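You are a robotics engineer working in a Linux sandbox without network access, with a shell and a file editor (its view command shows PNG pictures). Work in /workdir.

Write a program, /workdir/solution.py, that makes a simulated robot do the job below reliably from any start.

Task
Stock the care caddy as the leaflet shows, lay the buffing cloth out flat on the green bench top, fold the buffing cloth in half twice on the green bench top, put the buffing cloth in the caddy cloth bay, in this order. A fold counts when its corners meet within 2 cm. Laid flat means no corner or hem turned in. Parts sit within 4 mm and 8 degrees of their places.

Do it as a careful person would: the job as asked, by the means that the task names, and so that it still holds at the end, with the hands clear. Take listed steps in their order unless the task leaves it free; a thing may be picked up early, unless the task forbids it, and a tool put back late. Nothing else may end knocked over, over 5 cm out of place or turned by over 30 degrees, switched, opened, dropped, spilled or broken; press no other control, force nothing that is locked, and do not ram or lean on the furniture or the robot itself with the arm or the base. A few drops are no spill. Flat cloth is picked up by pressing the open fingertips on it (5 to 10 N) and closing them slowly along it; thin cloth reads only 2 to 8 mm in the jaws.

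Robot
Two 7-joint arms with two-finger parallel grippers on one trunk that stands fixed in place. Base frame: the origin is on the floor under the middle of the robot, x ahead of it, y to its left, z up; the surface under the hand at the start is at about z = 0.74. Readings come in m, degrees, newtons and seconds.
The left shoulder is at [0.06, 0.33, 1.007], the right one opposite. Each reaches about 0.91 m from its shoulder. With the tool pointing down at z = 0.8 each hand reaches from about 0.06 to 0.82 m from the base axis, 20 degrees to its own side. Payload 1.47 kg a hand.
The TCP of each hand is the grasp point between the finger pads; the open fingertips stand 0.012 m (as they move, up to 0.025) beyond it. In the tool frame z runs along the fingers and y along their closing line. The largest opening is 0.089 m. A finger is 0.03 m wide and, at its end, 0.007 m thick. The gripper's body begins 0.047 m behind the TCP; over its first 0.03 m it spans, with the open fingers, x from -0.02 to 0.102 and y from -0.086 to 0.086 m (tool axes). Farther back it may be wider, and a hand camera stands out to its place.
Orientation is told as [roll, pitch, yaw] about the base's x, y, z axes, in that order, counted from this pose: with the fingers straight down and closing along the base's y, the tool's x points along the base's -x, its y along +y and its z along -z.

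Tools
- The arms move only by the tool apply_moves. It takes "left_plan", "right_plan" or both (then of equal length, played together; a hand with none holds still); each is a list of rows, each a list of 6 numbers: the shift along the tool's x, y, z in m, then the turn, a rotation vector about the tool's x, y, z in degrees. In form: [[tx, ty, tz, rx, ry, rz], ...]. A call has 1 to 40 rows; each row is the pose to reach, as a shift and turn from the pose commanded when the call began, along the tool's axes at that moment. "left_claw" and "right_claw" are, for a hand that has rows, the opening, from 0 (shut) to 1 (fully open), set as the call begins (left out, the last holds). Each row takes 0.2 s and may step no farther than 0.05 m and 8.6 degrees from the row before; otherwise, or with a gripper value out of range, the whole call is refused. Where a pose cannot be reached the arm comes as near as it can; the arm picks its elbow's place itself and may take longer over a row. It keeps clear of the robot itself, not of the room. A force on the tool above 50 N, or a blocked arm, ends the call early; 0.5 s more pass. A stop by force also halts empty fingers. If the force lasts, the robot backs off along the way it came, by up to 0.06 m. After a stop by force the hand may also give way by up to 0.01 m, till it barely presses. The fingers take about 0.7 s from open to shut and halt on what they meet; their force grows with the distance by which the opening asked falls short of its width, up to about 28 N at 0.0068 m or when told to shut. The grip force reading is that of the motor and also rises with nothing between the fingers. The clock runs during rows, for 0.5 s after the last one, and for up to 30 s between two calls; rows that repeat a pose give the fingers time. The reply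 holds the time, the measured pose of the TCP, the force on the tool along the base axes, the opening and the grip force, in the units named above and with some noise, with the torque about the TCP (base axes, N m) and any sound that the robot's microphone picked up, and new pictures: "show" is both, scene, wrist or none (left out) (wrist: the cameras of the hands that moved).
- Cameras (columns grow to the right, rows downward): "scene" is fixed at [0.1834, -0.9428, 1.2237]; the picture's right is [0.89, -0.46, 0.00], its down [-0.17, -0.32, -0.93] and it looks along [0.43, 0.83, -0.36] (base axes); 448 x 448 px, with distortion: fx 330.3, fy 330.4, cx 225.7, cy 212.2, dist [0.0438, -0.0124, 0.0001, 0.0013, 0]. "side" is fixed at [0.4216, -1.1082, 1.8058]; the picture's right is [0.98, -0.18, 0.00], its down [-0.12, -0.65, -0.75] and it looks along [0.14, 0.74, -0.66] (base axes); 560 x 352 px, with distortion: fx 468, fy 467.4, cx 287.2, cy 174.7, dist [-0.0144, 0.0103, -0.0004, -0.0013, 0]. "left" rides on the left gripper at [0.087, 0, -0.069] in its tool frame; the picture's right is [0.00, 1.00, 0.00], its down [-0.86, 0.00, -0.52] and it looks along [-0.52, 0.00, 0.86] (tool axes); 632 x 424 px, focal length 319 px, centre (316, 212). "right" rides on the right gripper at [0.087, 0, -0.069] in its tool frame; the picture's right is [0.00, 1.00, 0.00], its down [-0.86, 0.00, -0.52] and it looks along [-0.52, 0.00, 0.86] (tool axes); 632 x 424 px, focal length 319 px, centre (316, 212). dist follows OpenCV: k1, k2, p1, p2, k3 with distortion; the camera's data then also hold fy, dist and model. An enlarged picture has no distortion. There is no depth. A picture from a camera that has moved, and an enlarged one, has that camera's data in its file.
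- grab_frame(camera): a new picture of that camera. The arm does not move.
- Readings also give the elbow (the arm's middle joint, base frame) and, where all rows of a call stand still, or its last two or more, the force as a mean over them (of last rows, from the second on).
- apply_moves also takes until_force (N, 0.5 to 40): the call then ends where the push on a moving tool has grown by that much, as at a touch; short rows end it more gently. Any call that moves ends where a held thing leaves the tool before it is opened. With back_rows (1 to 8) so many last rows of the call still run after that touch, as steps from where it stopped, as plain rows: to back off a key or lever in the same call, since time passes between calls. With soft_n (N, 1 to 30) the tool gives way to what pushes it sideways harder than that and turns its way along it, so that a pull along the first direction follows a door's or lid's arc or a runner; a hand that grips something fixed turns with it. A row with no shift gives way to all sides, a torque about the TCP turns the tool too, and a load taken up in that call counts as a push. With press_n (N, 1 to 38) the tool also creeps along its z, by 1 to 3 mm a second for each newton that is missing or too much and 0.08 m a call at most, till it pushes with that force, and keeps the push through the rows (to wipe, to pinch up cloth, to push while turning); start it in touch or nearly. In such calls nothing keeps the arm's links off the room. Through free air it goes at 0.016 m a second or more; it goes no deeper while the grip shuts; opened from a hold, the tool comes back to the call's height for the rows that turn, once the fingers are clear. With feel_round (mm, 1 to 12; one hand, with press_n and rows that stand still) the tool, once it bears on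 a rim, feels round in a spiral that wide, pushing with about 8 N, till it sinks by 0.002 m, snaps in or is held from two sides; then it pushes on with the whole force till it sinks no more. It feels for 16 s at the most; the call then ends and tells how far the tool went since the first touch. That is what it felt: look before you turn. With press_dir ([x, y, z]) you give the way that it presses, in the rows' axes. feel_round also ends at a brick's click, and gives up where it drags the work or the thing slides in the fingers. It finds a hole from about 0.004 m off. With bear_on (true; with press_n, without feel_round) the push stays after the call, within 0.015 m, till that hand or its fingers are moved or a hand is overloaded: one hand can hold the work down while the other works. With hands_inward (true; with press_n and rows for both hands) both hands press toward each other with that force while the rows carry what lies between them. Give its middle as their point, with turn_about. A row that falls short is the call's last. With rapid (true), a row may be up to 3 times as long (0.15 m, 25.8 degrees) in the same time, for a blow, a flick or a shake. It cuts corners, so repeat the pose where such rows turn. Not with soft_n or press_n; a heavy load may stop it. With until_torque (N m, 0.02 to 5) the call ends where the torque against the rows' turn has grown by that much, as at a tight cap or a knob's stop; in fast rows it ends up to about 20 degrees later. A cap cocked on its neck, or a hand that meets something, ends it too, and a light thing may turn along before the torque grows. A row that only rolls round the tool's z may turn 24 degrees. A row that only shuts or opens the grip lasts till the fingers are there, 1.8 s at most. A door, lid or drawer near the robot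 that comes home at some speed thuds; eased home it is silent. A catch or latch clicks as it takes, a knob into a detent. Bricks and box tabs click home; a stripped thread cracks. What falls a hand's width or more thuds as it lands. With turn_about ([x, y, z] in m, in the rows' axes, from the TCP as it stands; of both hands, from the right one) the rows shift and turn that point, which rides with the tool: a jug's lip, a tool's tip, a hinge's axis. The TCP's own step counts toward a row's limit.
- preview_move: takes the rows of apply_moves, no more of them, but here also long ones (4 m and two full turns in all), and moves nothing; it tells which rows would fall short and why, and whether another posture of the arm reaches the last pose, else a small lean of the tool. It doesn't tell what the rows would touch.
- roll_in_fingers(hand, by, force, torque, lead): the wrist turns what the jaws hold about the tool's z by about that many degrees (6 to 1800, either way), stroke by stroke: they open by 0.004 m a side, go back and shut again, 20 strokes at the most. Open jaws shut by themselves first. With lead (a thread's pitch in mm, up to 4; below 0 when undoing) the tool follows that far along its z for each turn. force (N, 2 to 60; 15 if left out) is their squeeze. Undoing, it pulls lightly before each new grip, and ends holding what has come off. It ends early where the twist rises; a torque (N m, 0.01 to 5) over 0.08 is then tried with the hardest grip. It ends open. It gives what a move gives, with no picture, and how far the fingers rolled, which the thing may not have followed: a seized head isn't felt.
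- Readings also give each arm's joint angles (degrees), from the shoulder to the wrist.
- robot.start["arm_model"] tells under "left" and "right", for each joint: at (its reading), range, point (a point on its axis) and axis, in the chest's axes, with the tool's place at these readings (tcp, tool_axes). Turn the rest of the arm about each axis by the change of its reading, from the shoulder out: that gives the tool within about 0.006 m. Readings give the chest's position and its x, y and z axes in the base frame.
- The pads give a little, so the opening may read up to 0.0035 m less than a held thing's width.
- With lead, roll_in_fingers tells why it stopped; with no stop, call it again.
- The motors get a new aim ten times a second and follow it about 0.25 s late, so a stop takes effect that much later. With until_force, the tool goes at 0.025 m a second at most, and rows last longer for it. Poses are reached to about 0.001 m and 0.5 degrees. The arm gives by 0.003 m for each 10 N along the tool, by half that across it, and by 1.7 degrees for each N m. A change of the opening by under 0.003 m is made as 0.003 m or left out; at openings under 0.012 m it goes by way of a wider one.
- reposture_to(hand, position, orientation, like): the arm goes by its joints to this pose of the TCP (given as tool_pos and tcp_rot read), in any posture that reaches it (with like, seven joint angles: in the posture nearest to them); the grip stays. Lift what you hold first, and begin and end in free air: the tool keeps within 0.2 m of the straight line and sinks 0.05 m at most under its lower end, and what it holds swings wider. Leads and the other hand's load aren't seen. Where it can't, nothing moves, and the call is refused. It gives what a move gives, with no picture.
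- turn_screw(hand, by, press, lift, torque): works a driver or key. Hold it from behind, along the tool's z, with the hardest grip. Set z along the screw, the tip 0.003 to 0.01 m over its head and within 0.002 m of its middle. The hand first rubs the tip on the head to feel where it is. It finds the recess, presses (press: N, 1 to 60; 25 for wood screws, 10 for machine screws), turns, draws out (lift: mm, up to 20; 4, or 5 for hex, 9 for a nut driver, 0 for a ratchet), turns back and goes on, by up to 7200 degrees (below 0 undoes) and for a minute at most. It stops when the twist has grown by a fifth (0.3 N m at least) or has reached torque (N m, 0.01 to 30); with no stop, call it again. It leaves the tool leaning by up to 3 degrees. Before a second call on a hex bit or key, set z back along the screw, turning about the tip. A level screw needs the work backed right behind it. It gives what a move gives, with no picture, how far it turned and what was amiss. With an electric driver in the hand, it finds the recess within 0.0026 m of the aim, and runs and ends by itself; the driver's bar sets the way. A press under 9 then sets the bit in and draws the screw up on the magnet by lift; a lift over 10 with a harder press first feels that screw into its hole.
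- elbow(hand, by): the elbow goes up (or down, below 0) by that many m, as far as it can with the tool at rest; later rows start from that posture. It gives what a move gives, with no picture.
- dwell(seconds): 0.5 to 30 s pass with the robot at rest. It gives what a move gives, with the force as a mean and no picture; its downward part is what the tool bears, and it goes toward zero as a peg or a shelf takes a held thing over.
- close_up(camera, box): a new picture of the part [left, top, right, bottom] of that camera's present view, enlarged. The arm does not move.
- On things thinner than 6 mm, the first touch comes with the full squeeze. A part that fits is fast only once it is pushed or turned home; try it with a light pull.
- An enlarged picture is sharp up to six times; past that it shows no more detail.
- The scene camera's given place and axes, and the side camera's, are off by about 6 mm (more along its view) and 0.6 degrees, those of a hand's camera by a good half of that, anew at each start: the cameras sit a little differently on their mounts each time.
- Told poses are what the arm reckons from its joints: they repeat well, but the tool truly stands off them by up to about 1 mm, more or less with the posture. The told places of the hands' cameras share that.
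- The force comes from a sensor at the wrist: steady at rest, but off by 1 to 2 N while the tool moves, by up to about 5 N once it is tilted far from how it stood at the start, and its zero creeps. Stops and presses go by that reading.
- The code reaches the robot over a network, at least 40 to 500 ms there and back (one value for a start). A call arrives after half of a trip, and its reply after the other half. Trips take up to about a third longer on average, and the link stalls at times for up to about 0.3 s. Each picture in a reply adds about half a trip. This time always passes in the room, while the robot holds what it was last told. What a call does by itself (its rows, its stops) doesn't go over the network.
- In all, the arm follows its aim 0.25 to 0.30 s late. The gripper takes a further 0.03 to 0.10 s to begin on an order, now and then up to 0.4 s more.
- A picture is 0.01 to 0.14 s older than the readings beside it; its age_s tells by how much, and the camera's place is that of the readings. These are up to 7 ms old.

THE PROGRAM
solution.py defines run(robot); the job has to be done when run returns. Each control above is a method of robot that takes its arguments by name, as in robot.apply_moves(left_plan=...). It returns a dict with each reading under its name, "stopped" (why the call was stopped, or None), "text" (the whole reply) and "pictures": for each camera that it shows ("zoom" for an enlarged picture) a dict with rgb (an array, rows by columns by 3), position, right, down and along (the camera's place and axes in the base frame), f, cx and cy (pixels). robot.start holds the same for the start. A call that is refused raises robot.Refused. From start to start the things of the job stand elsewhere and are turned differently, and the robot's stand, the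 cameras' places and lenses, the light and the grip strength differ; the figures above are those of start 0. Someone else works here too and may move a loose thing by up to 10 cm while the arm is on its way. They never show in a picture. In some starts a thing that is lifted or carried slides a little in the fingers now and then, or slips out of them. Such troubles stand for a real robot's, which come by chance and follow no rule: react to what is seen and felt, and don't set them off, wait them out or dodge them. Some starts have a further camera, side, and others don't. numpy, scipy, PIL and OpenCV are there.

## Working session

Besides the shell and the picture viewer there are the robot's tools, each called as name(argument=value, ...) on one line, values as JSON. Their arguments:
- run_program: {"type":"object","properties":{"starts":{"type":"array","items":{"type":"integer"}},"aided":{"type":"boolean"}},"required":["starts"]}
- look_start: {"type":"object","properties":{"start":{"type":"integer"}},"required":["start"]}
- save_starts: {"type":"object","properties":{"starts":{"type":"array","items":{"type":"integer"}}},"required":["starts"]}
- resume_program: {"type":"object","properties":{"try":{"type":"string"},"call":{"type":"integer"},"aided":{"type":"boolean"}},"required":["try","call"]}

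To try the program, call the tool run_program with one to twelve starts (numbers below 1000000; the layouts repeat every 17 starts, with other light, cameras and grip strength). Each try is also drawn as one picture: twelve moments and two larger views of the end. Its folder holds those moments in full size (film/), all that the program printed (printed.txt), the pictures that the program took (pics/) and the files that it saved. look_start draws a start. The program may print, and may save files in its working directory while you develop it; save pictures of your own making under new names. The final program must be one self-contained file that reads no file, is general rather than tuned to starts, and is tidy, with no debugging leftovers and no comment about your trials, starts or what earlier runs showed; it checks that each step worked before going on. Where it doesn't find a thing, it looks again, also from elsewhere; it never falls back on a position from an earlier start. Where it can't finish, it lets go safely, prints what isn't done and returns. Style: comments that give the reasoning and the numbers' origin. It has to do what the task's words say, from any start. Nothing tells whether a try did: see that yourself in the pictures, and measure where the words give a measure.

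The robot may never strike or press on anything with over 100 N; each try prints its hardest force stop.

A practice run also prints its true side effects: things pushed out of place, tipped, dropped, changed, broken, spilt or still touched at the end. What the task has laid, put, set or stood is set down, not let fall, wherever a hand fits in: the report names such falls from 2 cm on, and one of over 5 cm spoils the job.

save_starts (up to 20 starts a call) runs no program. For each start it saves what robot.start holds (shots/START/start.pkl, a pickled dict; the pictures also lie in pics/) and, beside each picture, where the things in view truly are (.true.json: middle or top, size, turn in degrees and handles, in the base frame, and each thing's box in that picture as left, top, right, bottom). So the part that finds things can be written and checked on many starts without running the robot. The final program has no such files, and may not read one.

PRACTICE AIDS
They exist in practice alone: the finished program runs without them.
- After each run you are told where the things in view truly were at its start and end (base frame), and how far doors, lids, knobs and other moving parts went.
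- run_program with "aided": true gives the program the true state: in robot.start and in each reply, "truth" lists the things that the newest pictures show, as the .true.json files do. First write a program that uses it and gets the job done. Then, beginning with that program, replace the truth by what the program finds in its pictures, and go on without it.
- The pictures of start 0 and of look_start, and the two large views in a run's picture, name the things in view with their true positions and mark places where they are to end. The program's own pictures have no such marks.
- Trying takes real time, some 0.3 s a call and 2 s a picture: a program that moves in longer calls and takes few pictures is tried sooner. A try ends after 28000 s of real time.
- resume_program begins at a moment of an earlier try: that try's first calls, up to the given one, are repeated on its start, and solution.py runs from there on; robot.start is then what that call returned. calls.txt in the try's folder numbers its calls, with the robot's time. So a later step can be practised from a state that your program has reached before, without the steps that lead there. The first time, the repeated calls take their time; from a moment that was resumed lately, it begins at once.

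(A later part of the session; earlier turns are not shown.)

```bash
cd /workdir && cat dev/e_stock.py
```

```text
# ---------------------------------------------------------------------------
# Stocking the caddy. The right hand does it all: only it reaches the pockets.
# ---------------------------------------------------------------------------
class Grasp:
    """A way to hold a part: the hand turned by `yaw` about the part's axis and
    tipped by `pitch` about its closing line, which leaves the pads flat on it.
    `pos` and `rot` are the hand's pose in the part's frame."""

    PLAY = 0.011        # the jaws come down this much wider than the part

    def __init__(self, part, yaw, pitch, low=False):
        shape = part.shape
        hold = max(shape.height - 0.06, 0.003) if low else part.hold       # 0.06 m is what the jaws take in
        self.part, self.yaw, self.pitch = part, yaw, pitch
        self.width = 2 * (shape.radius + np.abs(heading(yaw + 90)[:2]) @ shape.core)
        self.rot = attitude(yaw, pitch, yaw + 180)
        tip = tip_length(self.width)
        if part.upright():
            # The middle of what the pads touch lies on the part's axis, and no
            # corner of a fingertip (0.016 m from its middle) comes lower than `hold`.
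            behind = min(0.02, (shape.height - hold) / 2)
            height = hold + behind * -self.rot[2, 2] + 0.016 * abs(self.rot[2, 0])
            self.pos = height * UP - (tip - behind) * self.rot[:, 2]
        else:
            # On a part that lies, the lower corner of the fingertips stops 2 mm
            # over what it lies on (a part's own x then points down).
            rise = 0.002 + 0.016 * abs(self.rot[0, 0]) - shape.radius - shape.core[0]
            along = max(shape.height / 2, min(shape.height - 0.025, 0.05))      # room for the hand when it is stood up
            self.pos = np.array([-max(rise, -0.012), 0, along]) - tip * self.rot[:, 2]
        self.origin = None      # at the moment it was taken: a picture, the hand's pose and the part's
        self.home = None        # the hand's pose that puts the part down on a free place

    def hand_at(self, foot, axes):
        return foot + axes @ self.pos, axes @ self.rot

    def part_at(self, pos, rot):
        axes = rot @ self.rot.T
        return pos - axes @ self.pos, axes

    def correct(self, hand, part):
        """Take these poses of the hand and of the part for the grasp."""
        self.pos, self.rot = (hand[0] - part[0]) @ part[1], part[1].T @ hand[1]

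    def points(self):
        """The part's surface in the tool's frame."""
        mesh = self.part.shape.mesh[:, ::4]
        mesh = np.concatenate([mesh] + [mesh[:-1] + s * np.diff(mesh, axis=0) for s in (0.25, 0.5, 0.75)])
        return (mesh.reshape(-1, 3) - self.pos) @ self.rot


class Stocker:
    ENOUGH = 0.012      # more clearance than this is no better

    def __init__(self, bench):
        self.bench, self.rig = bench, bench.rig
        self.grasp = None       # while the jaws are shut on a part
        self.balks = 0          # how often in a row a part was not as it had seemed from afar

    def stock(self):
        """Fill the pockets in the leaflet's order. A part that slips, or that
        someone moves, is looked for and taken afresh."""
        for part in self.bench.parts:
            tries = 0
            while tries < 20 and not part.seated:
                try:
                    tries += 1
                    self.stow(part)
                except (Failed, self.rig.robot.Refused) as trouble:
                    print(f"With the {part.name}: {trouble}.")
                    self.put_back()
                    self.bench.stand_back()
                    part.pose, part.seated, tries = None, False, tries + 3
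            if not part.seated:
                raise Failed(f"the {part.name} is not in its pocket")

    def stow(self, part):
        """One move that brings a part nearer to its pocket."""
        bench = self.bench
        if part.pose is None:
            bench.hunt(part)
        # It may have dropped into its pocket, or half way.
        if part.over_pocket(bench.caddy) and self.check_seat(part, 2):
            return
        grasp = None if part.askew or part.over_pocket(bench.caddy) or self.balks > 2 else self.plan(part)
        if grasp is None:
            self.shift(part)
        elif not self.pick(grasp):
            self.balks += 1
        elif not (self.insert(grasp) if part.upright() else self.stand_up(grasp)):
            last = self.rig.pose("right")[0]
            self.put_back()
            bench.hunt(part, last)
        elif part.over_pocket(bench.caddy):
            self.check_seat(part, 1)

    # -- choosing how to hold and turn --------------------------------------------
    def choose(self, part, options, opening):
        """Of (key, hand pose) options, the key of the one that is clearest of
        the neighbours and, that given, the least turn away; None if none fits."""
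        points, now, rated = hand_points(opening), self.rig.pose("right")[1], []
        for key, pose in options:
            room = min(self.bench.clearance(points, [pose], part), self.ENOUGH)
            rated.append((room - 0.0006 * np.linalg.norm(rotvec(now.T @ pose[1])), room, key, pose))
        for _, room, key, (pos, rot) in sorted(rated, key=lambda r: -r[0]):
            if room > 0.0015 and self.rig.fits("right", [(pos, rot), (pos + 0.04 * UP, rot)]):
                return key
        return None

    def goal(self, grasp):
        """Where the part is to go, as a pose: into its pocket, turned in any way
        that fits; a fallen part is first stood on a free spot of the bench."""
        part, caddy = grasp.part, self.bench.caddy
        if part.upright():
            foot, axes = part.seat(caddy)
            poses = [(foot, axes @ turn(UP, a)) for a in np.radians(np.arange(0, 360, 10 if part.round else 180))]
        else:
            spots = self.bench.free_spots(part)
            poses = [(foot, turn(UP, a)) for foot in spots for a in np.radians(np.arange(0, 360, 20))]
        return self.choose(part, [(pose, grasp.hand_at(*pose)) for pose in poses], grasp.width + 0.007)

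    def grasps(self, part, pitches, play=Grasp.PLAY, low=False):
        """One after another, the grasps that fit where the part is; those pitches are for one that lies."""
        if part.upright():
            yaws = range(0, 360, 10 if part.round else 90)
            choices = [[(yaw, pitch) for yaw in yaws for pitch in {size, -size}] for size in (0, 12, 24, 36)]
        else:
            choices = [[(0, -size), (180, size)] for size in pitches]
        for choice in choices:
            grasps = [Grasp(part, *angles, low) for angles in choice]
            for width in sorted({round(g.width, 4) for g in grasps}):
                options = [(g, g.hand_at(*part.pose)) for g in grasps if round(g.width, 4) == width]
                for _ in range(2):
                    grasp = self.choose(part, options, width + play)
                    if grasp is None:
                        break
                    yield grasp
                    options = [option for option in options if option[0] is not grasp]

    def plan(self, part):
        """A grasp that fits both where the part is and where it is to go; or None. To stand
        a part up, the hand takes about half of the quarter turn before it, and half after."""
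        return next((grasp for grasp in self.grasps(part, (55, 65, 45, 75)) if self.goal(grasp) is not None), None)

    def plan_shift(self, part):
        """A grasp, the opening for it, and the hand's pose that puts the part on a free spot, turned so that `plan` succeeds; or None."""
        (foot, axes), base = part.pose, at(part.block().centre, part.levels()[0])
        grasps = [(grasp, grasp.width + play) for play in (0.026, 0.017, 0.008)
                  for grasp in itertools.islice(self.grasps(part, (90, 70, 110), play, low=True), 2)]
        for spot, angle in itertools.product(self.bench.free_spots(part), np.radians([0, 45, -45, 90, -90, 135, -135, 180])):
            part.pose = spot + turn(UP, angle) @ (foot - base), turn(UP, angle) @ axes
            goals = ((grasp, opening, grasp.hand_at(*part.pose)) for grasp, opening in grasps)
            found = next((goal for goal in goals if self.choose(part, [(goal, goal[2])], goal[1])), None)
            good, part.pose = found and self.plan(part), (foot, axes)
            if good:
                return found
        return None

    # -- picking ----------------------------------------------------------------
    def over(self, pose, height=HOVER):
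        pose = at(pose[0], max(height, pose[0][2] + 0.03)), pose[1]
        return self.bench.leant("right", *pose) or pose

    def descend(self, grasp, opening):
        """Quickly to just over the part, then round it, slowly enough to stop
        at a touch. Gives the pose over it, and whether the hand was stopped."""
        rig, part = self.rig, grasp.part
        pos, rot = grasp.hand_at(*part.pose)
        above = at(pos, part.levels()[1] + tip_length(opening) + 0.012), rot
        rig.play({"right": [self.over((pos, rot), rig.pose("right")[0][2]), above]})
        return above, rig.go("right", pos, rot, step=0.01, until_force=5)["stopped"]

    def shift(self, part):
        """Move a part that lies askew, or cannot be taken properly where it is, to a free spot of the bench."""
        bench, rig, self.balks = self.bench, self.rig, 0
        plan = self.plan_shift(part)
        if plan is None:
            return self.drag(part)
        grasp, opening, goal = plan
        print("     shift", part.key, grasp.yaw, grasp.pitch, opening, goal[0] * 1e3)
        bench.travel("right", self.over(grasp.hand_at(*part.pose)), grip=opening)
        if self.descend(grasp, opening)[1]:
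            rig.go("right", rig.pose("right")[0] + 0.002 * UP)
        rig.grip("right", 0.0)
        self.grasp, grasp.home = grasp, goal
        self.put_back()
        bench.hunt(part, goal[0])

    def drag(self, part):
        """Where a wall or a neighbour leaves no room for a finger, the shut
        fingertips are pressed on the part and draw it into the open."""
        bench, rig, (foot, axes), (low, high) = self.bench, self.rig, part.pose, part.levels()
        shadow = foot + part.shape.surface[0][::10] @ axes.T
        shadow[:, 2] = Caddy.TOP
        others = [other.block() for other in bench.parts if other is not part and other.pose is not None]
        if low < Caddy.TOP - 0.002:
            others.append(bench.caddy)

        def room(shift):
            """How far it would be from the others and the bench's edge; staying on its level counts for 0.02 m."""
            points = shadow + shift
            level = np.mean(bench.caddy.height(points) == bench.caddy.height(part.block().centre))
            return min([points[:, 0].min() - bench.front] + [other.distance(points).min() for other in others]) + 0.02 * level

        shift = max((0.035 * heading(a) for a in range(0, 360, 20)), key=lambda shift: room(shift / 2) + room(shift))
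        top = at(part.block().centre - shift / 5, high)
        poses = [(top - tip_length(0.0) * rot[:, 2], rot) for lean in (0, 15) for toward in range(0, 360, 90 if lean else 360)
                 for rot in (attitude(yaw, lean, toward) for yaw in range(0, 360, 30))]
        poses = [pose for pose in poses if bench.clearance(hand_points(0.0), [(pose[0] + shift, pose[1])], part) > 0.003]
        pose = self.choose(part, [(pose, pose) for pose in poses], 0.0)
        if pose is None or high - low > 0.04:
            raise Failed("the hand cannot get at it")
        print("     drag", part.key, shift * 1e3)
        bench.travel("right", self.over(pose), grip=0.0)
        rig.go("right", pose[0] + 0.025 * UP, pose[1])
        rig.go("right", pose[0] - 0.002 * UP, pose[1], step=0.005, until_force=3)
        rig.go("right", rig.pose("right")[0] + shift, step=0.005, press_n=3, anyway=True)
        self.release(0.0)
        bench.hunt(part)

    def pick(self, grasp):
        """Take the part. False if it is not where it was, or the way is not clear any more."""
        bench, rig, part = self.bench, self.rig, grasp.part
        opening, before = grasp.width + Grasp.PLAY, part.pose
        pos, rot = grasp.hand_at(*before)
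        back = pos + (HOVER - pos[2]) / rot[2, 2] * rot[:, 2]       # from there a tipped hand has the part in sight too
        bench.travel("right", bench.leant("right", back, rot) or self.over((pos, rot)), grip=opening, hold=1)
        # After a balk it has only just been seen from elsewhere, and it is checked once more before the jaws shut.
        if part not in bench.note_parts(hand_view(rig, "right"), [p for p in bench.parts if not p.seated]) and not self.balks:
            bench.hunt(part)
            return False
        if part.pose[1][:, 0] @ before[1][:, 0] < -0.7:      # the eraser looks alike from both ends
            part.pose = part.pose[0], turn(UP, np.pi) @ part.pose[1]
        pos, rot = grasp.hand_at(*part.pose)
        if (np.linalg.norm(part.pose[0] - before[0]) > 0.012 or np.abs(part.pose[1] - before[1]).max() > 0.3
                or bench.clearance(hand_points(opening), [(pos, rot)], part) < 0.0012):
            return False
        above, stopped = self.descend(grasp, opening)
        view = hand_view(rig, "right")
        pose, agreed = part.refine(view, view.free, part.pose, 0.005)
        self.debug0(locals())
        if not stopped and agreed > 0.3 and np.linalg.norm(pose[0] - part.pose[0]) < 0.003:
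            rig.grip("right", 0.0)
            if abs(rig.opening("right") - grasp.width + 0.0015) < 0.004:
                self.note_grasp(grasp, (pose[0] + part.pose[0]) / 2)
                return True
            rig.grip("right", opening)
        rig.go("right", *above)
        return False

    def note_grasp(self, grasp, foot):
        """Record how the part sits in the jaws, which have drawn it to their middle."""
        part, (pos, rot) = grasp.part, self.rig.pose("right")
        closing, axes = at(rot[:, 1], 0), part.pose[1]
        if not (part.round and part.upright()):
            axes = turn(UP, np.radians(bearing(closing) - bearing(axes @ grasp.rot[:, 1]))) @ axes
        foot = foot + closing * ((pos - foot) @ closing)
        # The pocket will be judged by the camera, so the middle is taken as that sees it.
        view = hand_view(self.rig, "right")
        shift = part.shape.fit(view, lambda v: (foot + v[0] * closing, axes), [0.0], view.free, prior=300)[0]
        part.pose = foot + np.clip(shift[0], -0.001, 0.001) * closing, axes
        grasp.correct((pos, rot), part.pose)
        grasp.origin, grasp.home = (view, (pos, rot), part.pose), (pos, rot)
        self.grasp, self.balks = grasp, 0
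        self.dy = shift[0]

    def holds(self, grasp, view):
        """Whether the part is still held well enough; the grasp is brought up to date.
        The camera rides with the hand, so unless the part has slid or turned between
        the pads, its edges and print are on the same pixels as when it was taken."""
        rig, shape = self.rig, grasp.part.shape
        if abs(rig.opening("right") - grasp.width + 0.0015) > 0.004:
            return False
        first, (pos, rot), (foot, axes) = grasp.origin
        pivot = pos + (tip_length(grasp.width) - 0.012) * rot[:, 2]
        points, normals = foot + shape.surface[0] @ axes.T, shape.surface[1] @ axes.T
        points = points[(((first.pos - points) * normals).sum(1) > 0)
                        & (first.sample(first.free, first.project(points)) > 0.99)]
        before, after = first.sample(first.edges(), first.project(points)), view.edges()
        before = unit(before - before.mean())

        def moved(values):
            tipped = turn(rot[:, 1], values[1])
            return tipped, pivot - tipped @ (pivot + values[0] * axes[:, 2])

        def score(rows):
            pixels = first.project(np.array([points @ r.T + p for r, p in map(moved, rows)], np.float32))
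            seen = view.sample(after, pixels)
            seen -= seen.mean(1, keepdims=True)
            return seen @ before / np.maximum(np.linalg.norm(seen, axis=1), 1e-6)

        trials = level_grid((-0.003, -0.2), (0.016, 0.2), (0.001, 0.02), 0).reshape(-1, 3)[:, :2]
        values, match = climb(score, trials[np.argmax(score(trials))], (0.0005, 0.01))
        still = score(np.zeros((1, 2)))[0]
        self.debug(locals())
        if match < still + 0.1:
            values = np.zeros(2)
        # A plain part has few edges of its own, so a poor match counts against it only the first time.
        if match < (0.2 if grasp.part.doubted else 0.4) or values[0] > 0.014 or abs(values[1]) > 0.19:
            grasp.part.doubted = True
            return False
        tipped, shift = moved(values)
        grasp.correct((pos, rot), (tipped @ foot + shift, tipped @ axes))
        return True

    # -- carrying and putting down ------------------------------------------------
    def carry(self, grasp, goal):
        """Take the part to that pose, as low as the other things allow: it falls less if it slips."""
        bench, rig = self.bench, self.rig
        start, end = rig.pose("right"), grasp.hand_at(*goal)
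        points = np.vstack([hand_points(grasp.width, 0.016), grasp.points()])
        needed = min(0.8 * bench.clearance(points, [end], grasp.part), self.ENOUGH)
        for raised in np.arange(0.006, 0.15, 0.012):
            path = [bench.leant("right", at(start[0], max(start[0][2], end[0][2] + raised)), start[1]),
                    bench.leant("right", end[0] + raised * UP, end[1]), end]
            lifted = None if None in path else rig.way({"right": path[:1]}, lenient=True)[1]
            spins = lifted and rig.way({"right": path[1:]}, lifted, lenient=True)[0]
            print("     carry",round(raised,3),[p is None for p in path],spins) if spins is None else 0
            if spins is not None:
                rows = rig.rows({"right": path[0]}, {"right": path[1:2]}, 0.008, 4.0, spins)["right"]
                if bench.clearance(points, rows, grasp.part) >= min(needed, 0.8 * bench.clearance(points, path[:1], grasp.part)):
                    return not (rig.go("right", *path[0], step=0.02)["stopped"]
                                or rig.play({"right": path[1:]}, step=0.03, hold=1)["stopped"])
        return False

    def insert(self, grasp):
        """Carry the part to its pocket and lower it in. False if it is still in the hand, or lost."""
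        bench, rig, part = self.bench, self.rig, grasp.part
        goal = self.goal(grasp)
        if goal is None or not self.carry(grasp, (at(goal[0], Caddy.TOP + 0.016), goal[1])):
            print('     no carry',goal is None)
            return False
        # Pocket and part are seen by one camera from the same distance, so its errors and the arm's drop out.
        view = hand_view(rig, "right")
        if not self.holds(grasp, view):
            return False
        part.pose = grasp.part_at(*rig.pose("right"))
        if not bench.recheck_caddy(view):
            return False
        seat, axes = part.seat(bench.caddy)[0], goal[1]
        if not part.round:
            axes = bench.caddy.axes() @ turn(UP, np.pi * (axes[:, 0] @ bench.caddy.axes()[:, 0] < 0))
        # The hand wanders by about 0.5 mm, so a part that catches on the rim gets a second
        # try at the same place, and then at places round it, as far apart as the pocket's play.
        misses = [np.zeros(3)] * 2 + [0.0015 * heading(a) for a in (0, 180, 60, 240, 120, 300)]
        for miss in misses + [0.003 * heading(a) for a in range(0, 360, 45)]:
            above, down = (grasp.hand_at(at(seat + miss, z), axes) for z in (Caddy.TOP + 0.003, seat[2] - 0.003))
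            rig.play({"right": [(at(rig.pose("right")[0], max(above[0][2], rig.pose("right")[0][2])), above[1]),
                                above]}, step=0.02)
            rig.go("right", *down, step=0.005, until_force=5)
            self.debug2(locals())
            if rig.opening("right") < grasp.width - 0.006:
                return False
            # On the rim the rounded foot sinks by 4 mm at most.
            if grasp.part_at(*rig.pose("right"))[0][2] < Caddy.TOP - 0.008:
                self.release(grasp.width + 0.007)
                part.pose = seat, axes
                return True
        return False

    def stand_up(self, grasp):
        """Turn a fallen part upright in the air and stand it on the bench."""
        rig, part = self.rig, grasp.part
        goal = self.goal(grasp)
        if goal is None:
            return False
        end, high = grasp.hand_at(*goal), self.bench.top(part) + part.shape.height / 2 + 0.04
        for pose in (self.over(rig.pose("right"), high), self.over(end, high), (end[0] + 0.02 * UP, end[1])):
            if not rig.prepare({"right": [pose]}) or rig.play({"right": [pose]}, step=0.025)["stopped"]:
                return False
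        rig.go("right", end[0] - 0.005 * UP, end[1], step=0.005, until_force=4)
        self.release(grasp.width + 0.014)
        part.pose = goal
        return True

    def release(self, opening):
        """Open, and draw the hand straight up off the part."""
        self.rig.grip("right", opening)
        (pos, rot), self.grasp = self.rig.pose("right"), None
        self.rig.insist({"right": [(pos + 0.04 * UP, rot), self.over((pos, rot), HOVER + 0.015)]}, hold=1)

    def put_back(self):
        """Set whatever is still in the jaws down on a free place. It may hang
        far lower than it was taken, so the hand feels its way down."""
        rig, grasp = self.rig, self.grasp
        if grasp is None:
            return
        (pos, rot), home = rig.pose("right"), grasp.home
        if np.linalg.norm((pos - home[0])[:2]) > 0.005 and rig.opening("right") > 0.005:
            high = max(self.bench.top(grasp.part) + grasp.part.shape.height * grasp.part.upright(), pos[2]) + 0.045
            for path in ([self.over((pos, rot), high)], [self.over(home, high)], [(home[0] + 0.04 * UP, home[1])]):
                if rig.opening("right") > 0.005:
                    rig.insist({"right": path}, step=0.025)
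        if rig.opening("right") > 0.005:
            rig.insist({"right": [(home[0] - 0.008 * UP, home[1])]}, step=0.01, until_force=4)
        grasp.part.pose = None
        self.release(max(rig.opening("right"), grasp.width) + Grasp.PLAY)

    def check_seat(self, part, proofs):
        """Whether the part stands in its pocket, as seen from so many sides; if not, find where it is."""
        bench, rig = self.bench, self.rig
        for yaw in (None, 200, 100, 290)[proofs - 1:]:
            part.pose, part.seated = part.seat(bench.caddy), True
            if yaw is not None:
                bench.travel("right", self.over((part.pose[0], attitude(yaw)), HOVER + 0.015), grip=0.05, hold=1)
            view = hand_view(rig, "right")
            bench.recheck_caddy(view)
            proofs -= bench.shows_seated(view, part)
            if not proofs:
                return True
        part.seated = False
        bench.hunt(part)
        return False
```

```bash
cd /workdir && cat dev/c1.py dev/c2.py dev/quiet.py dev/r1.py dev/dbg.py; cat mk.sh; cat dev/sum.py
```

```text
VAR={}
def _snap(s,tag):
    g=s.rig; cam='side' if 'side' in g.robot.start['pictures'] or getattr(g,'hasside',False) else 'scene'
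    if not hasattr(g,'sv'): g.sv=View(g.robot.start['pictures'].get(cam) or g.call('grab_frame',camera=cam)['pictures'][cam])
    hs=list(s.holding) or None
    c=np.mean([s.fingertip(h) for h in hs],0) if hs else s.spot.copy(); c=(c+at(s.middle,(c[2]+BENCH)/2))/2
    u=g.sv.project(c); r=g.sv.f*0.22/np.linalg.norm(c-g.sv.pos); H,W=g.sv.rgb.shape[:2]
    u=np.clip(u,[1.5*r,r],[W-1.5*r,H-r])
    p=g.call('close_up',camera=cam,box=[int(u[0]-1.5*r),int(u[1]-r),int(u[0]+1.5*r),int(u[1]+r)])['pictures']['zoom']
    pickle.dump(dict(pic=p,truth=dict(g.truth)),open(f'x{g.n:03d}_{tag}.pkl','wb'))
class TimeUp(Exception): pass
def _cd(s,tag,hands,*a):
    r=s.rig.now; f=lambda v:np.round(np.array(v)*1e3).astype(int).tolist()
    if tag=='sides':
        o=a[0]; q,stray=o.quadrangle(); t=s.rig.truth.get('buffing cloth')
        print(f"#{s.rig.n} t={r['clock']:.0f} LOOK folds={s.folds} open={o.area/SIDE**2:.2f} whole={o.whole} bay={int(s.in_bay(o))} neat={int(_neat(s,o,s.folds or 0))} sides",f(np.linalg.norm(q-np.roll(q,1,0),axis=1)),'stray',f(stray),'mid',f(o.centre[:2]),*(['truth',f(t['own_corners']),t['lies_open'],t['top_z'],'apart',_apart(t['own_corners'],s.folds)] if t else []))
        if time.time()-s.rig.t0>VAR.get('real',1e9): raise TimeUp()
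        return
    if tag not in ('carried','open','op','up'): print(f"#{s.rig.n} t={r['clock']:.0f} {tag}",*[f"{h[0]}{f(s.fingertip(h))} yaw{bearing(-s.rig.pose(h)[1][:,0])%360:.0f} ln{np.degrees(np.arccos(-s.rig.pose(h)[1][2,2])):.0f} sw{np.degrees(Chain.swivel(s.rig.chain[h].forward(s.rig.joints()[h])[2])):.0f} F{r[h+'_wrist_force']} w{r[h+'_gripper_width']*1e3:.1f}" for h in hands],*[f(x) for x in a])
    if tag in SNAP and s.folds: _snap(s,tag)
    if tag in WRIST and s.folds:
        for h in hands:
            p=s.rig.call('close_up',camera=h,box=[211,190,421,330] if tag!="laid" else [106,100,526,380])['pictures']['zoom']; pickle.dump(dict(pic=p),open(f'w{s.rig.n:03d}_{tag}_{h[0]}.pkl','wb')); print('    tc',f(s.rig.truth['buffing cloth']['own_corners']))
SNAP=(); WRIST=()
Fingers.debug=_cd; Fingers.variant=lambda s,k,d:VAR.get(k,d)
_neat=Cloth.neat
def _tneat(s,o,folds):
    t=s.rig.truth.get('buffing cloth')
    if not folds or not t or not VAR.get('truth'): return _neat(s,o,folds)
    return _apart(t['own_corners'],folds)<=VAR['truth'] and abs(o.area/SIDE**2*2**folds-1)<0.2
Cloth.neat=_tneat
def run(robot):
    b=Bench(robot); g=b.rig
    try:
        b.look_round(); print('cad',b.caddy.pose*[1e3,1e3,57.3],round(b.caddy.misfit,2),[p.key for p in b.parts if p.pose is None],b.front,g.wall_y)
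        Stocker(b).stock()
    except Exception: print(traceback.format_exc()[-900:])
    try:
        print('CLOTH',g.n); c=Cloth(b)
        while True:
            c.stow(); print('DONE')
            if not VAR.get('loop'): break
            c.folds=None
    except TimeUp: c.set_down()
    except Exception: print(traceback.format_exc()[-900:])
    b.stand_back()
    print('rt',round(time.time()-g.t0),g.now['clock'],[p.key for p in b.parts if not p.seated])

def _apart(C,folds):
    C=np.array(C); D=cdist(C,C)*1e3
    return round(D.max()) if folds==2 else round(min(max(D[0,1],D[2,3]),max(D[0,3],D[1,2]))) if folds==1 else ''
_rng=np.random.default_rng()
def _var(s,k,d):
    v=VAR.get(k,d)
    if isinstance(v,list):
        v=v[_rng.integers(len(v))]; print('   var',k,v)
    return v
Fingers.variant=_var
_tips=Cloth.tips
def _ttips(s,o):
    t=s.rig.truth.get('buffing cloth')
    if t and VAR.get('known') and not len(s.known):
        s.known=np.array(t['own_corners']); r=_tips(s,o); s.known=[]; return r
    return _tips(s,o)
Cloth.tips=_ttips
_stacked=Cloth.stacked
def _tst(s,o):
    r=_stacked(s,o); print('   stacked',r); return r
Cloth.stacked=_tst
def _apart(C,folds):
    C=np.array(C); D=cdist(C,C)*1e3
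    return round(D.max()) if folds==2 else round(min(max(D[0,1],D[2,3]),max(D[0,3],D[1,2]))) if folds==1 else ''
# all prints go to a file, not to the reply
import builtins
_lf=open('log.txt','w')
def print(*a,**k): k.pop('flush',0); builtins.print(*a,file=_lf,flush=True,**k)
def _tr(s,g):
    t=s.rig.truth.get(g.part.name)
    if not t: return ''
    f,a=g.part_at(*s.rig.pose('right')); return (np.array(t['centre'])-f-a[:,2]*g.part.shape.height/2)@s.rig.pose('right')[1]*1e3,t['tilt']
def _d0(s,L):
    g=L['grasp']; print(f"#{s.rig.n} {g.part.key} up={g.part.upright()} yaw{g.yaw} p{g.pitch} sure={g.part.sure:.2f} low",(L['pose'][0]-g.part.pose[0])@L['rot']*1e3,round(L['agreed'],2),L['stopped'] or '')
def _d(s,L):
    g=L['grasp']; print(f"     held w={s.rig.opening('right')} dy={s.dy*1e3:.1f}",L['values']*[1e3,57.3],'match %.2f still %.2f'%(L['match'],L['still']),'true',*_tr(s,g))
def _d2(s,L):
    g=L['grasp']; f=g.part_at(*s.rig.pose('right'))[0]; print('     in:',L['miss'][:2]*1e3,(f-L['seat'])*1e3,'misfit',round(s.bench.misfit,2),'t',s.rig.now['clock'])
Stocker.debug=_d; Stocker.debug2=_d2; Stocker.debug0=_d0
def run(robot):
    b=Bench(robot)
    try:
        b.look_round(); print('cad',b.caddy.pose*[1e3,1e3,57.3],round(b.caddy.misfit,2),[p.key for p in b.parts if p.pose is None])
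        Stocker(b).stock()
    except Exception: print(traceback.format_exc()[-600:])
    print('rt',round(time.time()-b.rig.t0),b.rig.now['clock'],[p.key for p in b.parts if not p.seated])


# ======================= DEBUG =======================
import time,pickle,traceback
np.set_printoptions(precision=1,suppress=True,linewidth=170)
_Rig=Rig
class Rig(_Rig):
    def __init__(s,robot):
        super().__init__(robot); s.truth={}; s.t0=time.time(); s.n=0; s.note(robot.start); s.tag=''; s.log=[]
    def note(s,r):
        for t in r.get('truth') or []: s.truth[t['name']]=t
    def call(s,name,**a):
        if name=='reposture_to' and np.abs(np.radians(a['like'])-s.joints()[a['hand']]).max()>1: print('   WIDE',s.n+1,a['hand'],np.degrees(s.joints()[a['hand']]).round(),np.round(a['like']),a['position'])
        try: r=super().call(name,**a)
        except s.robot.Refused as e: print('   REFUSED',name,e,a.get('hand'),a.get('like'),np.degrees(s.joints()[a.get('hand','left')])); raise
        s.note(r); s.n+=1
        if 'other arm' in r['text']: print('   ARMS',round(s.room(s.joints(),[]),3),[np.degrees(q).round().tolist() for q in s.joints().values()])
        for l in r['text'].split('\n'):
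            if not l.startswith(('left_','right_','clock','chest','stops so far','taken','left joints allow','right joints allow')) and 'times; it has' not in l and 'as much as was asked' not in l and l.strip(): s.log.append(f'{s.n} {l}'); QUIET and any(q in l for q in QUIET) or print('   !',s.n,l[:160])
        return r
    def say(s,tag,h):
        r=s.now
        print(f"#{s.n} {tag} t={r['clock']} rt={time.time()-s.t0:.0f} {h[0]} p={r[h+'_tool_pos']} F={r[h+'_wrist_force']} w={r[h+'_gripper_width']} g={r[h+'_finger_force']} sw={np.degrees(Chain.swivel(s.chain[h].forward(s.joints()[h])[2])):.0f}",flush=True)
    def cloth(s):
        t=s.truth['buffing cloth']; print('  cloth',t['own_corners'],t['lies_open'],t['top_z']); return np.array(t['own_corners'])
    def play(s,paths,**k):
        try: return super().play(paths,**k)
        except Failed:
            J=s.joints(); rows=s.rows({h:s.pose(h) for h in paths},paths,0.04,10.)
            for ps in zip(*rows.values()):
                J2=dict(J,**{h:s.chain[h].solve(J[h],*p) for h,p in zip(rows,ps)}); bad=any(q is None for q in J2.values())
                if bad or s.slack(J2,rows)<0 or s.room(J2,rows)<0.008:
                    print('   WHY',list(rows),[(p[0]*1000).round() for p in ps],[np.degrees(q).round() for q in J.values()],None if bad else (round(s.slack(J2,rows),2),round(s.room(J2,rows),3))); break
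                J=J2
            raise
QUIET=['head pan','hardest press']
_hand_view=hand_view
def hand_view(rig,hand,reply=None):
    reply=reply or rig.call('grab_frame',camera=hand)
    v=_hand_view(rig,hand,reply); v.n=rig.n
    import sys
    pickle.dump(dict(pic=reply['pictures'].get('zoom') or reply['pictures'][hand],hand=hand,mount=rig.mount[hand],light=v.light,read={k:x for k,x in rig.now.items() if k not in('pictures','text')},truth=dict(rig.truth),who=sys._getframe(1).f_code.co_name),open(f'p{rig.n:03d}{hand[0]}.pkl','wb'))
    return v
#!/bin/sh
cd /workdir/dev && cat [a-h]_*.py dbg.py "$@" > ../solution.py && python3 -m py_compile ../solution.py && wc -l ../solution.py
import sys,glob,re
for d in sorted(glob.glob(f'/workdir/runs/{sys.argv[1]}_*'),key=lambda s:int(s.split('start')[1])):
    out=[]
    for l in open(d+'/log.txt'):
        if 'LOOK' in l:
            m=re.search(r'folds=(\w+) open=([\d.]+)',l); a=re.search(r'apart (\d+)',l); n='neat=1' in l
            out.append(('B' if 'bay=1' in l else 'F'+m[1]+':' if m[1]!='None' else '')+(m[2].lstrip('0') if not a else '('+a[1]+')')+('*' if n else ''))
        elif ' chose ' in l:
            v=eval('['+l.split('] [')[-1]); out.append(('a' if v[0] else 'I')+('<' if v[1]<0 else '>')+('c' if v[2]>270 else 's' if v[2]<200 else ''))
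        elif ' wipe ' in l: out.append('W%d'%l.count('['))
        elif ' fold ' in l: out.append('fold')
        elif ' again ' in l: out.append('again')
        elif ' away ' in l: out.append('away')
        elif ' trail ' in l: out.append('T')
        elif ' trailed ' in l: out.append('t')
        elif ' join ' in l: out.append('J')
        elif ' shift [' in l: out.append('S')
        elif ' raised ' in l: out.append('r'+l.split('[')[-1].strip()[:-1])
        elif ' scoop ' in l: out.append('w'+'/'.join(re.findall(r' w([\d.]+)',l)))
        elif 'stacked' in l: out.append('st'+l.split()[-1][0])
        elif ' stretched' in l: out[-1]+='+'
        elif 'With the cloth' in l:
            s='!!'+l[16:60].strip()
            if s not in out[-2:]: out.append(s)
        elif 'BOXED' in l: out.append('BOX') if 'BOX' not in out[-2:] else 0
        elif l.startswith('DONE'): out.append('DONE')
        elif l.startswith('rt'): out.append(l.strip())
        elif 'Error' in l or 'Failed:' in l: out.append('['+l.strip()[-60:]+']')
    print(d.split('/')[-1],' '.join(out))
```

```bash
cd /workdir && cat dev/t_off.py; python3 dev/t_off.py 123; python3 dev/sum.py 123; cat dev/x29.py; cat vv.sh; cat dev/x34.py
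```

```text
import sys,re,glob,ast,numpy as np
for run in sys.argv[1:]:
  for f in sorted(glob.glob(f'runs/{run}_start*/log.txt')):
    prev=[]
    for l in open(f):
        if re.search(r' (shut|scoop|again|away) ',l): 
            m=re.findall(r' w([\d.]+)',l); 
            if ' again ' in l or ' away ' in l: prev=[l.split()[2]]
            else: prev+=m
        if 'LOOK folds=2' in l or ('LOOK folds=1' in l):
            t=np.array(ast.literal_eval(re.search(r'truth (\[\[.*\]\])',l).group(1)))
            if 'folds=1' in l: last1=t; continue
            t=t[np.argsort(t[:,2])]
            d=max(np.linalg.norm(a-b) for a in t for b in t)
            print(f.split('/')[1][-3:],l.split()[0],re.search(r'bay=\d neat=\d',l).group(0),round(d),(t-t[0]*[1,1,0]-[0,0,740]).tolist(),re.search(r'sides.*stray \d+',l).group(0),prev[:6]); prev=[]
119 #397 bay=0 neat=1 10 [[0, 0, 1], [10, 1, 1], [0, 2, 3], [5, 2, 5]] sides [154, 149, 146, 145] stray 7 ['again', '6.5', '3.6']
119 #431 bay=1 neat=1 17 [[0, 0, 7], [11, 8, 7], [-4, 0, 8], [5, -2, 11]] sides [133, 151, 140, 144] stray 6 ['away', '7.2']
120 #295 bay=0 neat=1 13 [[0, 0, 1], [-5, 3, 2], [-12, 5, 4], [-7, 4, 6]] sides [148, 148, 144, 148] stray 3 ['again', '4.0', '3.6']
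120 #330 bay=0 neat=0 31 [[0, 0, 16], [-2, 2, 19], [-4, -4, 21], [-2, 27, 24]] sides [161, 122, 142, 140] stray 11 ['away', '7.9']
120 #608 bay=0 neat=0 46 [[0, 0, 1], [31, 8, 1], [46, 5, 1], [28, -4, 6]] sides [182, 146, 150, 141] stray 9 ['again', '2.9', '3.2']
122 #322 bay=0 neat=0 45 [[0, 0, 1], [33, 28, 1], [11, 3, 1], [34, 29, 2]] sides [172, 175, 139, 136] stray 29 ['again', '3.2', '3.6']
122 #486 bay=0 neat=0 138 [[0, 0, 1], [16, 31, 1], [70, 119, 1], [55, 105, 1]] sides [129, 220, 242, 141] stray 74 ['again', '9.1', '10.8', '3.2']
124 #636 bay=0 neat=1 45 [[0, 0, 1], [10, -44, 1], [7, -37, 2], [18, -28, 6]] sides [145, 156, 152, 149] stray 9 ['again', '6.0', '11.6', '5.3']
126 #430 bay=0 neat=1 16 [[0, 0, 1], [-5, 5, 3], [-6, 0, 4], [-1, 3, 17]] sides [151, 146, 143, 150] stray 3 ['again', '9.2', '4.4', '3.7']
126 #465 bay=1 neat=1 26 [[0, 0, 8], [11, 15, 9], [8, 6, 10], [16, 19, 16]] sides [129, 124, 152, 148] stray 16 ['away', '7.1']
126 #746 bay=0 neat=1 19 [[0, 0, 1], [16, 10, 1], [1, 7, 5], [9, 3, 6]] sides [148, 145, 144, 153] stray 5 ['again', '3.9', '3.2']
126 #781 bay=1 neat=1 20 [[0, 0, 7], [1, -6, 12], [8, -16, 15], [5, 0, 16]] sides [145, 144, 146, 139] stray 6 ['away', '8.0']
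129 #389 bay=0 neat=0 128 [[0, 0, 1], [-21, -48, 1], [33, 1, 1], [59, 52, 6]] sides [202, 240, 147, 130] stray 69 ['again', '3.6', '8.8']
129 #562 bay=0 neat=0 25 [[0, 0, 1], [-18, 8, 3], [0, 0, 8], [4, -2, 10]] sides [157, 148, 147, 166] stray 10 ['again', '3.6', '3.6']
131 #431 bay=0 neat=0 39 [[0, 0, 1], [16, 6, 2], [-14, -6, 3], [21, 7, 15]] sides [170, 156, 149, 149] stray 12 ['again', '3.6', '3.3']
133 #400 bay=0 neat=1 21 [[0, 0, 1], [-15, -5, 1], [-21, -4, 3], [-12, 4, 11]] sides [149, 150, 145, 154] stray 6 ['again', '6.5', '4.0', '5.9']
133 #435 bay=1 neat=1 20 [[0, 0, 7], [7, -9, 10], [2, -16, 11], [12, -5, 22]] sides [139, 149, 133, 143] stray 5 ['away', '5.6']
134 #318 bay=0 neat=0 21 [[0, 0, 1], [-9, 19, 1], [1, 5, 4], [-2, 2, 4]] sides [164, 151, 143, 158] stray 18 ['again', '10.3', '4.0', '9.2']
135 #435 bay=0 neat=1 122 [[0, 0, 1], [103, -56, 1], [0, 9, 3], [2, 3, 6]] sides [147, 148, 145, 148] stray 4 ['again', '4.4', '3.6']
135 #470 bay=1 neat=1 41 [[0, 0, 7], [28, 17, 11], [-2, -11, 14], [-2, 3, 16]] sides [138, 157, 137, 139] stray 7 ['away', '8.4']
135 #696 bay=0 neat=0 26 [[0, 0, 1], [-4, -13, 11], [1, 13, 11], [-3, -6, 13]] sides [169, 151, 143, 151] stray 19 ['again', '12.0', '3.6', '4.0']
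138 #300 bay=0 neat=1 16 [[0, 0, 1], [12, -11, 1], [-3, -10, 1], [0, -8, 9]] sides [150, 156, 142, 146] stray 13 ['again', '3.1', '3.6']
138 #334 bay=1 neat=1 32 [[0, 0, 9], [-8, -11, 12], [13, -7, 14], [-8, -30, 17]] sides [146, 149, 131, 140] stray 11 ['away', '6.0']
138 #568 bay=0 neat=0 70 [[0, 0, 1], [-37, 5, 1], [20, 45, 1], [17, 39, 7]] sides [153, 156, 144, 198] stray 43 ['again', '10.8', '11.5', '3.6']
123_start119 .26 T t .28 J .29 J+ .31 .36 I>c+ .30 .30 T t .28 J+ .45 J+ .86 S .85 I>c+ .87 W2 .92 W2 1.00* S 1.00* fold F1:(2)* S F1:(3)* again F2:(10)* stT away w7.2 B(17)* stT DONE B.24 T t .14 .20 T .20 T t .17 .24 T t .23 .28 T t .35 J .38 J+ .39 J+ .79 rt 2208 1335.8 []
123_start120 .21 T t .12 .21 T t .29 J .28 J+ .60 T t .32 J+ .97 S .97* fold F1:(3)* S F1:(3)* again F2:(13)* stT away w7.9 F2:(31) T t .17 .22 T t .25 .29 T .29 T t .38 J+ .57 T t .33 J+ .58 a<+ .66 .79 I>c+ .67 I>c+ .91 W2++ .99* fold F1:(6)* S F1:(7)* again F2:(46) T t .32 J .31 rt 2149 1382.7 []
123_start122 .23 T t .17 .25 T t .53 J+ .62 J+ .91 W2 .99* fold F1:(3)* S F1:(3)* again F2:(45) T t .23 .28 T t .43 J+ .61 J+ .91 W2 .98* fold F1:(2)* S F1:(2)* again F2:(138) T t .27 J .29 J+ .43 T t .37 J+ .32 J+ .69 I>c+ .82 W2 .86 W2 .98 I>c+ .91 W2 1.00* fold F1:(6)* S F1:(6)* rt 2113 1436.0 []
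123_start124 .21 T t .22 .29 T t .29 J+ .29 T t .38 J .39 J .40 J .41 J+ .45 .51 I<+ .46 .52 I>c+ .37 I>c .36 I<+ .37 I<+ .50 .57 I<+ .83 I>c+ .69 I>c+ .81 S .80 W2 .83 W2 .98 W2 .98 S .97 W2 .97 I>c+ .89 W2 1.00* fold F1:(12)* S F1:(12)* again F2:(45)* stF T t .65 .68 I>c+ .64 I>c+ .79 W2 .84 W1+++ .85 W2 .82 S .85 I>c+ .86 rt 2128 1477.2 []
123_start126 .24 T t .56 J+ .57 I>c+ .77 .80 I>c+ .80 W1 .91 W1 .91 I>c+ .79 W1 .79 W2 .89 S .91 W2 1.00* S .99* fold F0:.99* fold F1:(8)* S F1:(8)* again F2:(16)* stT away w7.1 B(26)* stT DONE B.22 T t .33 J+ .57 T t .35 J+ .52 a>+ .38 .47 T t .32 J .34 J+ .41 J+ .93 S .94 W2 .97 S .99* fold F1:(11)* S F1:(11)* again F2:(19)* stT away w8.0 B(20)* stF T t .50 rt 2156 1532.7 []
123_start128 [_path>.Failed: the guitar polish bottle is not in its pocket] .22 T t .41 J+ .41 J+ .39 T t .35 J+ .30 .46 T t .27 J+ .46 J+ .40 T t .37 J+ .47 J+ .54 T t .57 J+ .38 J .38 J+ .38 rt 2120 1604.8 ['polish', 'oil', 'paste', 'strings', 'eraser', 'brush']
123_start129 .19 T t .12 .24 T t .35 J .36 J+ .33 J+ .36 T t .34 J+ .45 J+ .90 W1 .98 W1 .99* fold F1:(17)* S F1:(16)* again F2:(128) T t .27 J+ .52 I>c+ .86 W2++++ 1.00* S 1.00* fold F1:(14)* S F1:(13)* again F2:(25) T t .37 J+ .36 I>s+ .25 .30 T t .29 J .29 J+ .42 J+ .60 I>+ .54 J+ .80 rt 2188 1519.3 []
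123_start131 .19 T t .44 J !!there is no clear way for the right arm. .47 T t .48 J .49 J+ .63 a>+ .51 T .50 T t .40 J+ .48 J+ .84 I>c+ .89 S .88 W1 1.01* fold F1:(15)* S F1:(16)* again F2:(39) T t .39 J+ .40 I<+ .27 I>c+ .28 .35 I>+ .35 J+ .43 T t .32 J .33 J+ .62 I>c+ .72 rt 2126 1387.5 []
123_start133 .22 T t .28 J .29 J+ .33 .37 T t .34 J+ .35 J+ .65 I>c+ .85 W2++++ .88 W2+++ .96 W1 .97* S 1.00* fold F1:(10)* S F1:(10)* again F2:(21)* stT away w5.6 B(20)* stT DONE B.23 T t .23 .27 T t .24 .28 T t .33 J+ .47 J+ .70 I>s+ .50 I>s+ .37 .42 I>s+ .37 J+ .48 rt 2121 1288.0 []
123_start134 .19 T t .26 J .25 J+ .36 T t .43 J+ .57 J+ .87 W2 .99 S .99* fold F1:(4)* S F1:(4)* again F2:(21) T t .35 J .34 J .35 J+ .35 T t .34 J !!there is no clear way for the right arm. .42 T t .40 J+ .41 .52 a>+ .50 J+ .53 I>c+ .73 .84 I>c+ .87 W2 .91 W1 .90 W2 .97 S .99 W2 .99 W1 .99 I>c+ .86 W2 .99 W1 1.00 rt 2117 1375.0 []
123_start135 .25 T t .28 J .28 J .29 J+ .34 J .35 J+ .50 .54 T t .60 J .61 J+ .51 J+ .79 a>c .78 I>c+ .98 W1 1.01* fold F0:.99* fold F1:(4)* S F1:(4)* again F2:(122)* stT away w8.4 B(41)* stT DONE B.24 T t .16 .22 T t .33 J+ .44 I<+ .53 J+ .99 S .99 W1 1.00 W1 1.00* fold F1:(14)* S F1:(15)* again F2:(26) T t .26 J .24 rt 2140 1429.8 []
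123_start138 .23 T t .17 .24 T t .35 J+ .97 S .96 W2 !!there is no clear way for the left and right .96 I>c+ .90 W2 .98* fold F1:(9)* S F1:(9)* again F2:(16)* stT away w6.0 B(32)* stT DONE B.24 T t .27 J+ .30 .33 T t .30 J+ .60 J+ .80 I>c+ .87 S .87 W2 .99* S .99* fold F1:(7)* S F1:(7)* again F2:(70) T t .27 .28 T t .22 .25 T t .35 J+ .34 J+ .58 T t .49 J+ .56 rt 2237 1488.4 []
SNAP=V.get('snap',()); WRIST=V.get('wrist',()); VAR.update(V)
def tc(c): return np.round(np.array(c.rig.truth['buffing cloth']['own_corners'])*1e3).astype(int).tolist()
_carry=Fingers.carry
def _stepc(c,P,step=0.02):
    if (c.folds or 0)<V.get('steps',9): return _carry(c,P,step)
    for i in range(len(next(iter(P.values())))):
        _carry(c,{h:[p[i]] for h,p in P.items()},step)
        _snap(c,f'c{i}'); print('  ',i,tc(c),[(np.round(c.fingertip(h)*1e3).tolist(),c.rig.opening(h)) for h in P])
Fingers.carry=_stepc
def go(c,b,g):
    print(V); c.folds=V.get('folds'); c.spines=[heading(V.get("spine",0))] if c.folds==1 else [heading(90),heading(0)]
    for i in range(V.get('n',3)):
        o=show(c)
        if c.advance(o): print('DONE'); return
    show(c)
#!/bin/sh
echo "V=dict($2)" > /workdir/dev/v.py; cd /workdir; ./mk.sh quiet.py r1.py c1.py res.py v.py $1 >/dev/null
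SNAP=V.get('snap',()); WRIST=V.get('wrist',()); VAR.update(V)
def tc(c):
    t=np.array(c.rig.truth['buffing cloth']['own_corners']); return np.round((t-t[0]*[1,1,0]-[0,0,.74])*1e3).astype(int).tolist()
_carry=Fingers.carry
def _stepc(c,P,step=0.02):
    if not V.get('steps'): return _carry(c,P,step)
    for i in range(len(next(iter(P.values())))):
        _carry(c,{h:[p[i]] for h,p in P.items()},step)
        if 1: _snap(c,f'c{i}'); print('  ',i,tc(c),[(np.round(c.fingertip(h)*1e3).tolist(),c.rig.opening(h)) for h in P])
Fingers.carry=_stepc
def go(c,b,g):
    print(V); c.folds=2; c.spines=[heading(-90),heading(0)]; c.spot=at((0.42,0.2),BENCH); b.check_caddy=lambda:None
    for k in V['seq']:
        o=show(c); print('   ',k,tc(c))
        if _apart(c.rig.truth['buffing cloth']['own_corners'],2)>60: return
        if k=='s':
            corner,=c.loose_corners(o); way=unit(at(corner-o.centre,0))
            print(c.stroke({'right':(at(o.centre+0.012*way,b.caddy.height(o.centre)),bearing(way))},V.get('sp',5)))
        else:
            VAR['taken3']=k; print(c.put_away(o))
    show(c); print(tc(c))
_go=go
def go(c,b,g):
    _go(c,b,g)
_go2=go
def go(c,b,g):
    _go2(c,b,g)
_show=show
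def show(c):
    c.last=_show(c); return c.last
```

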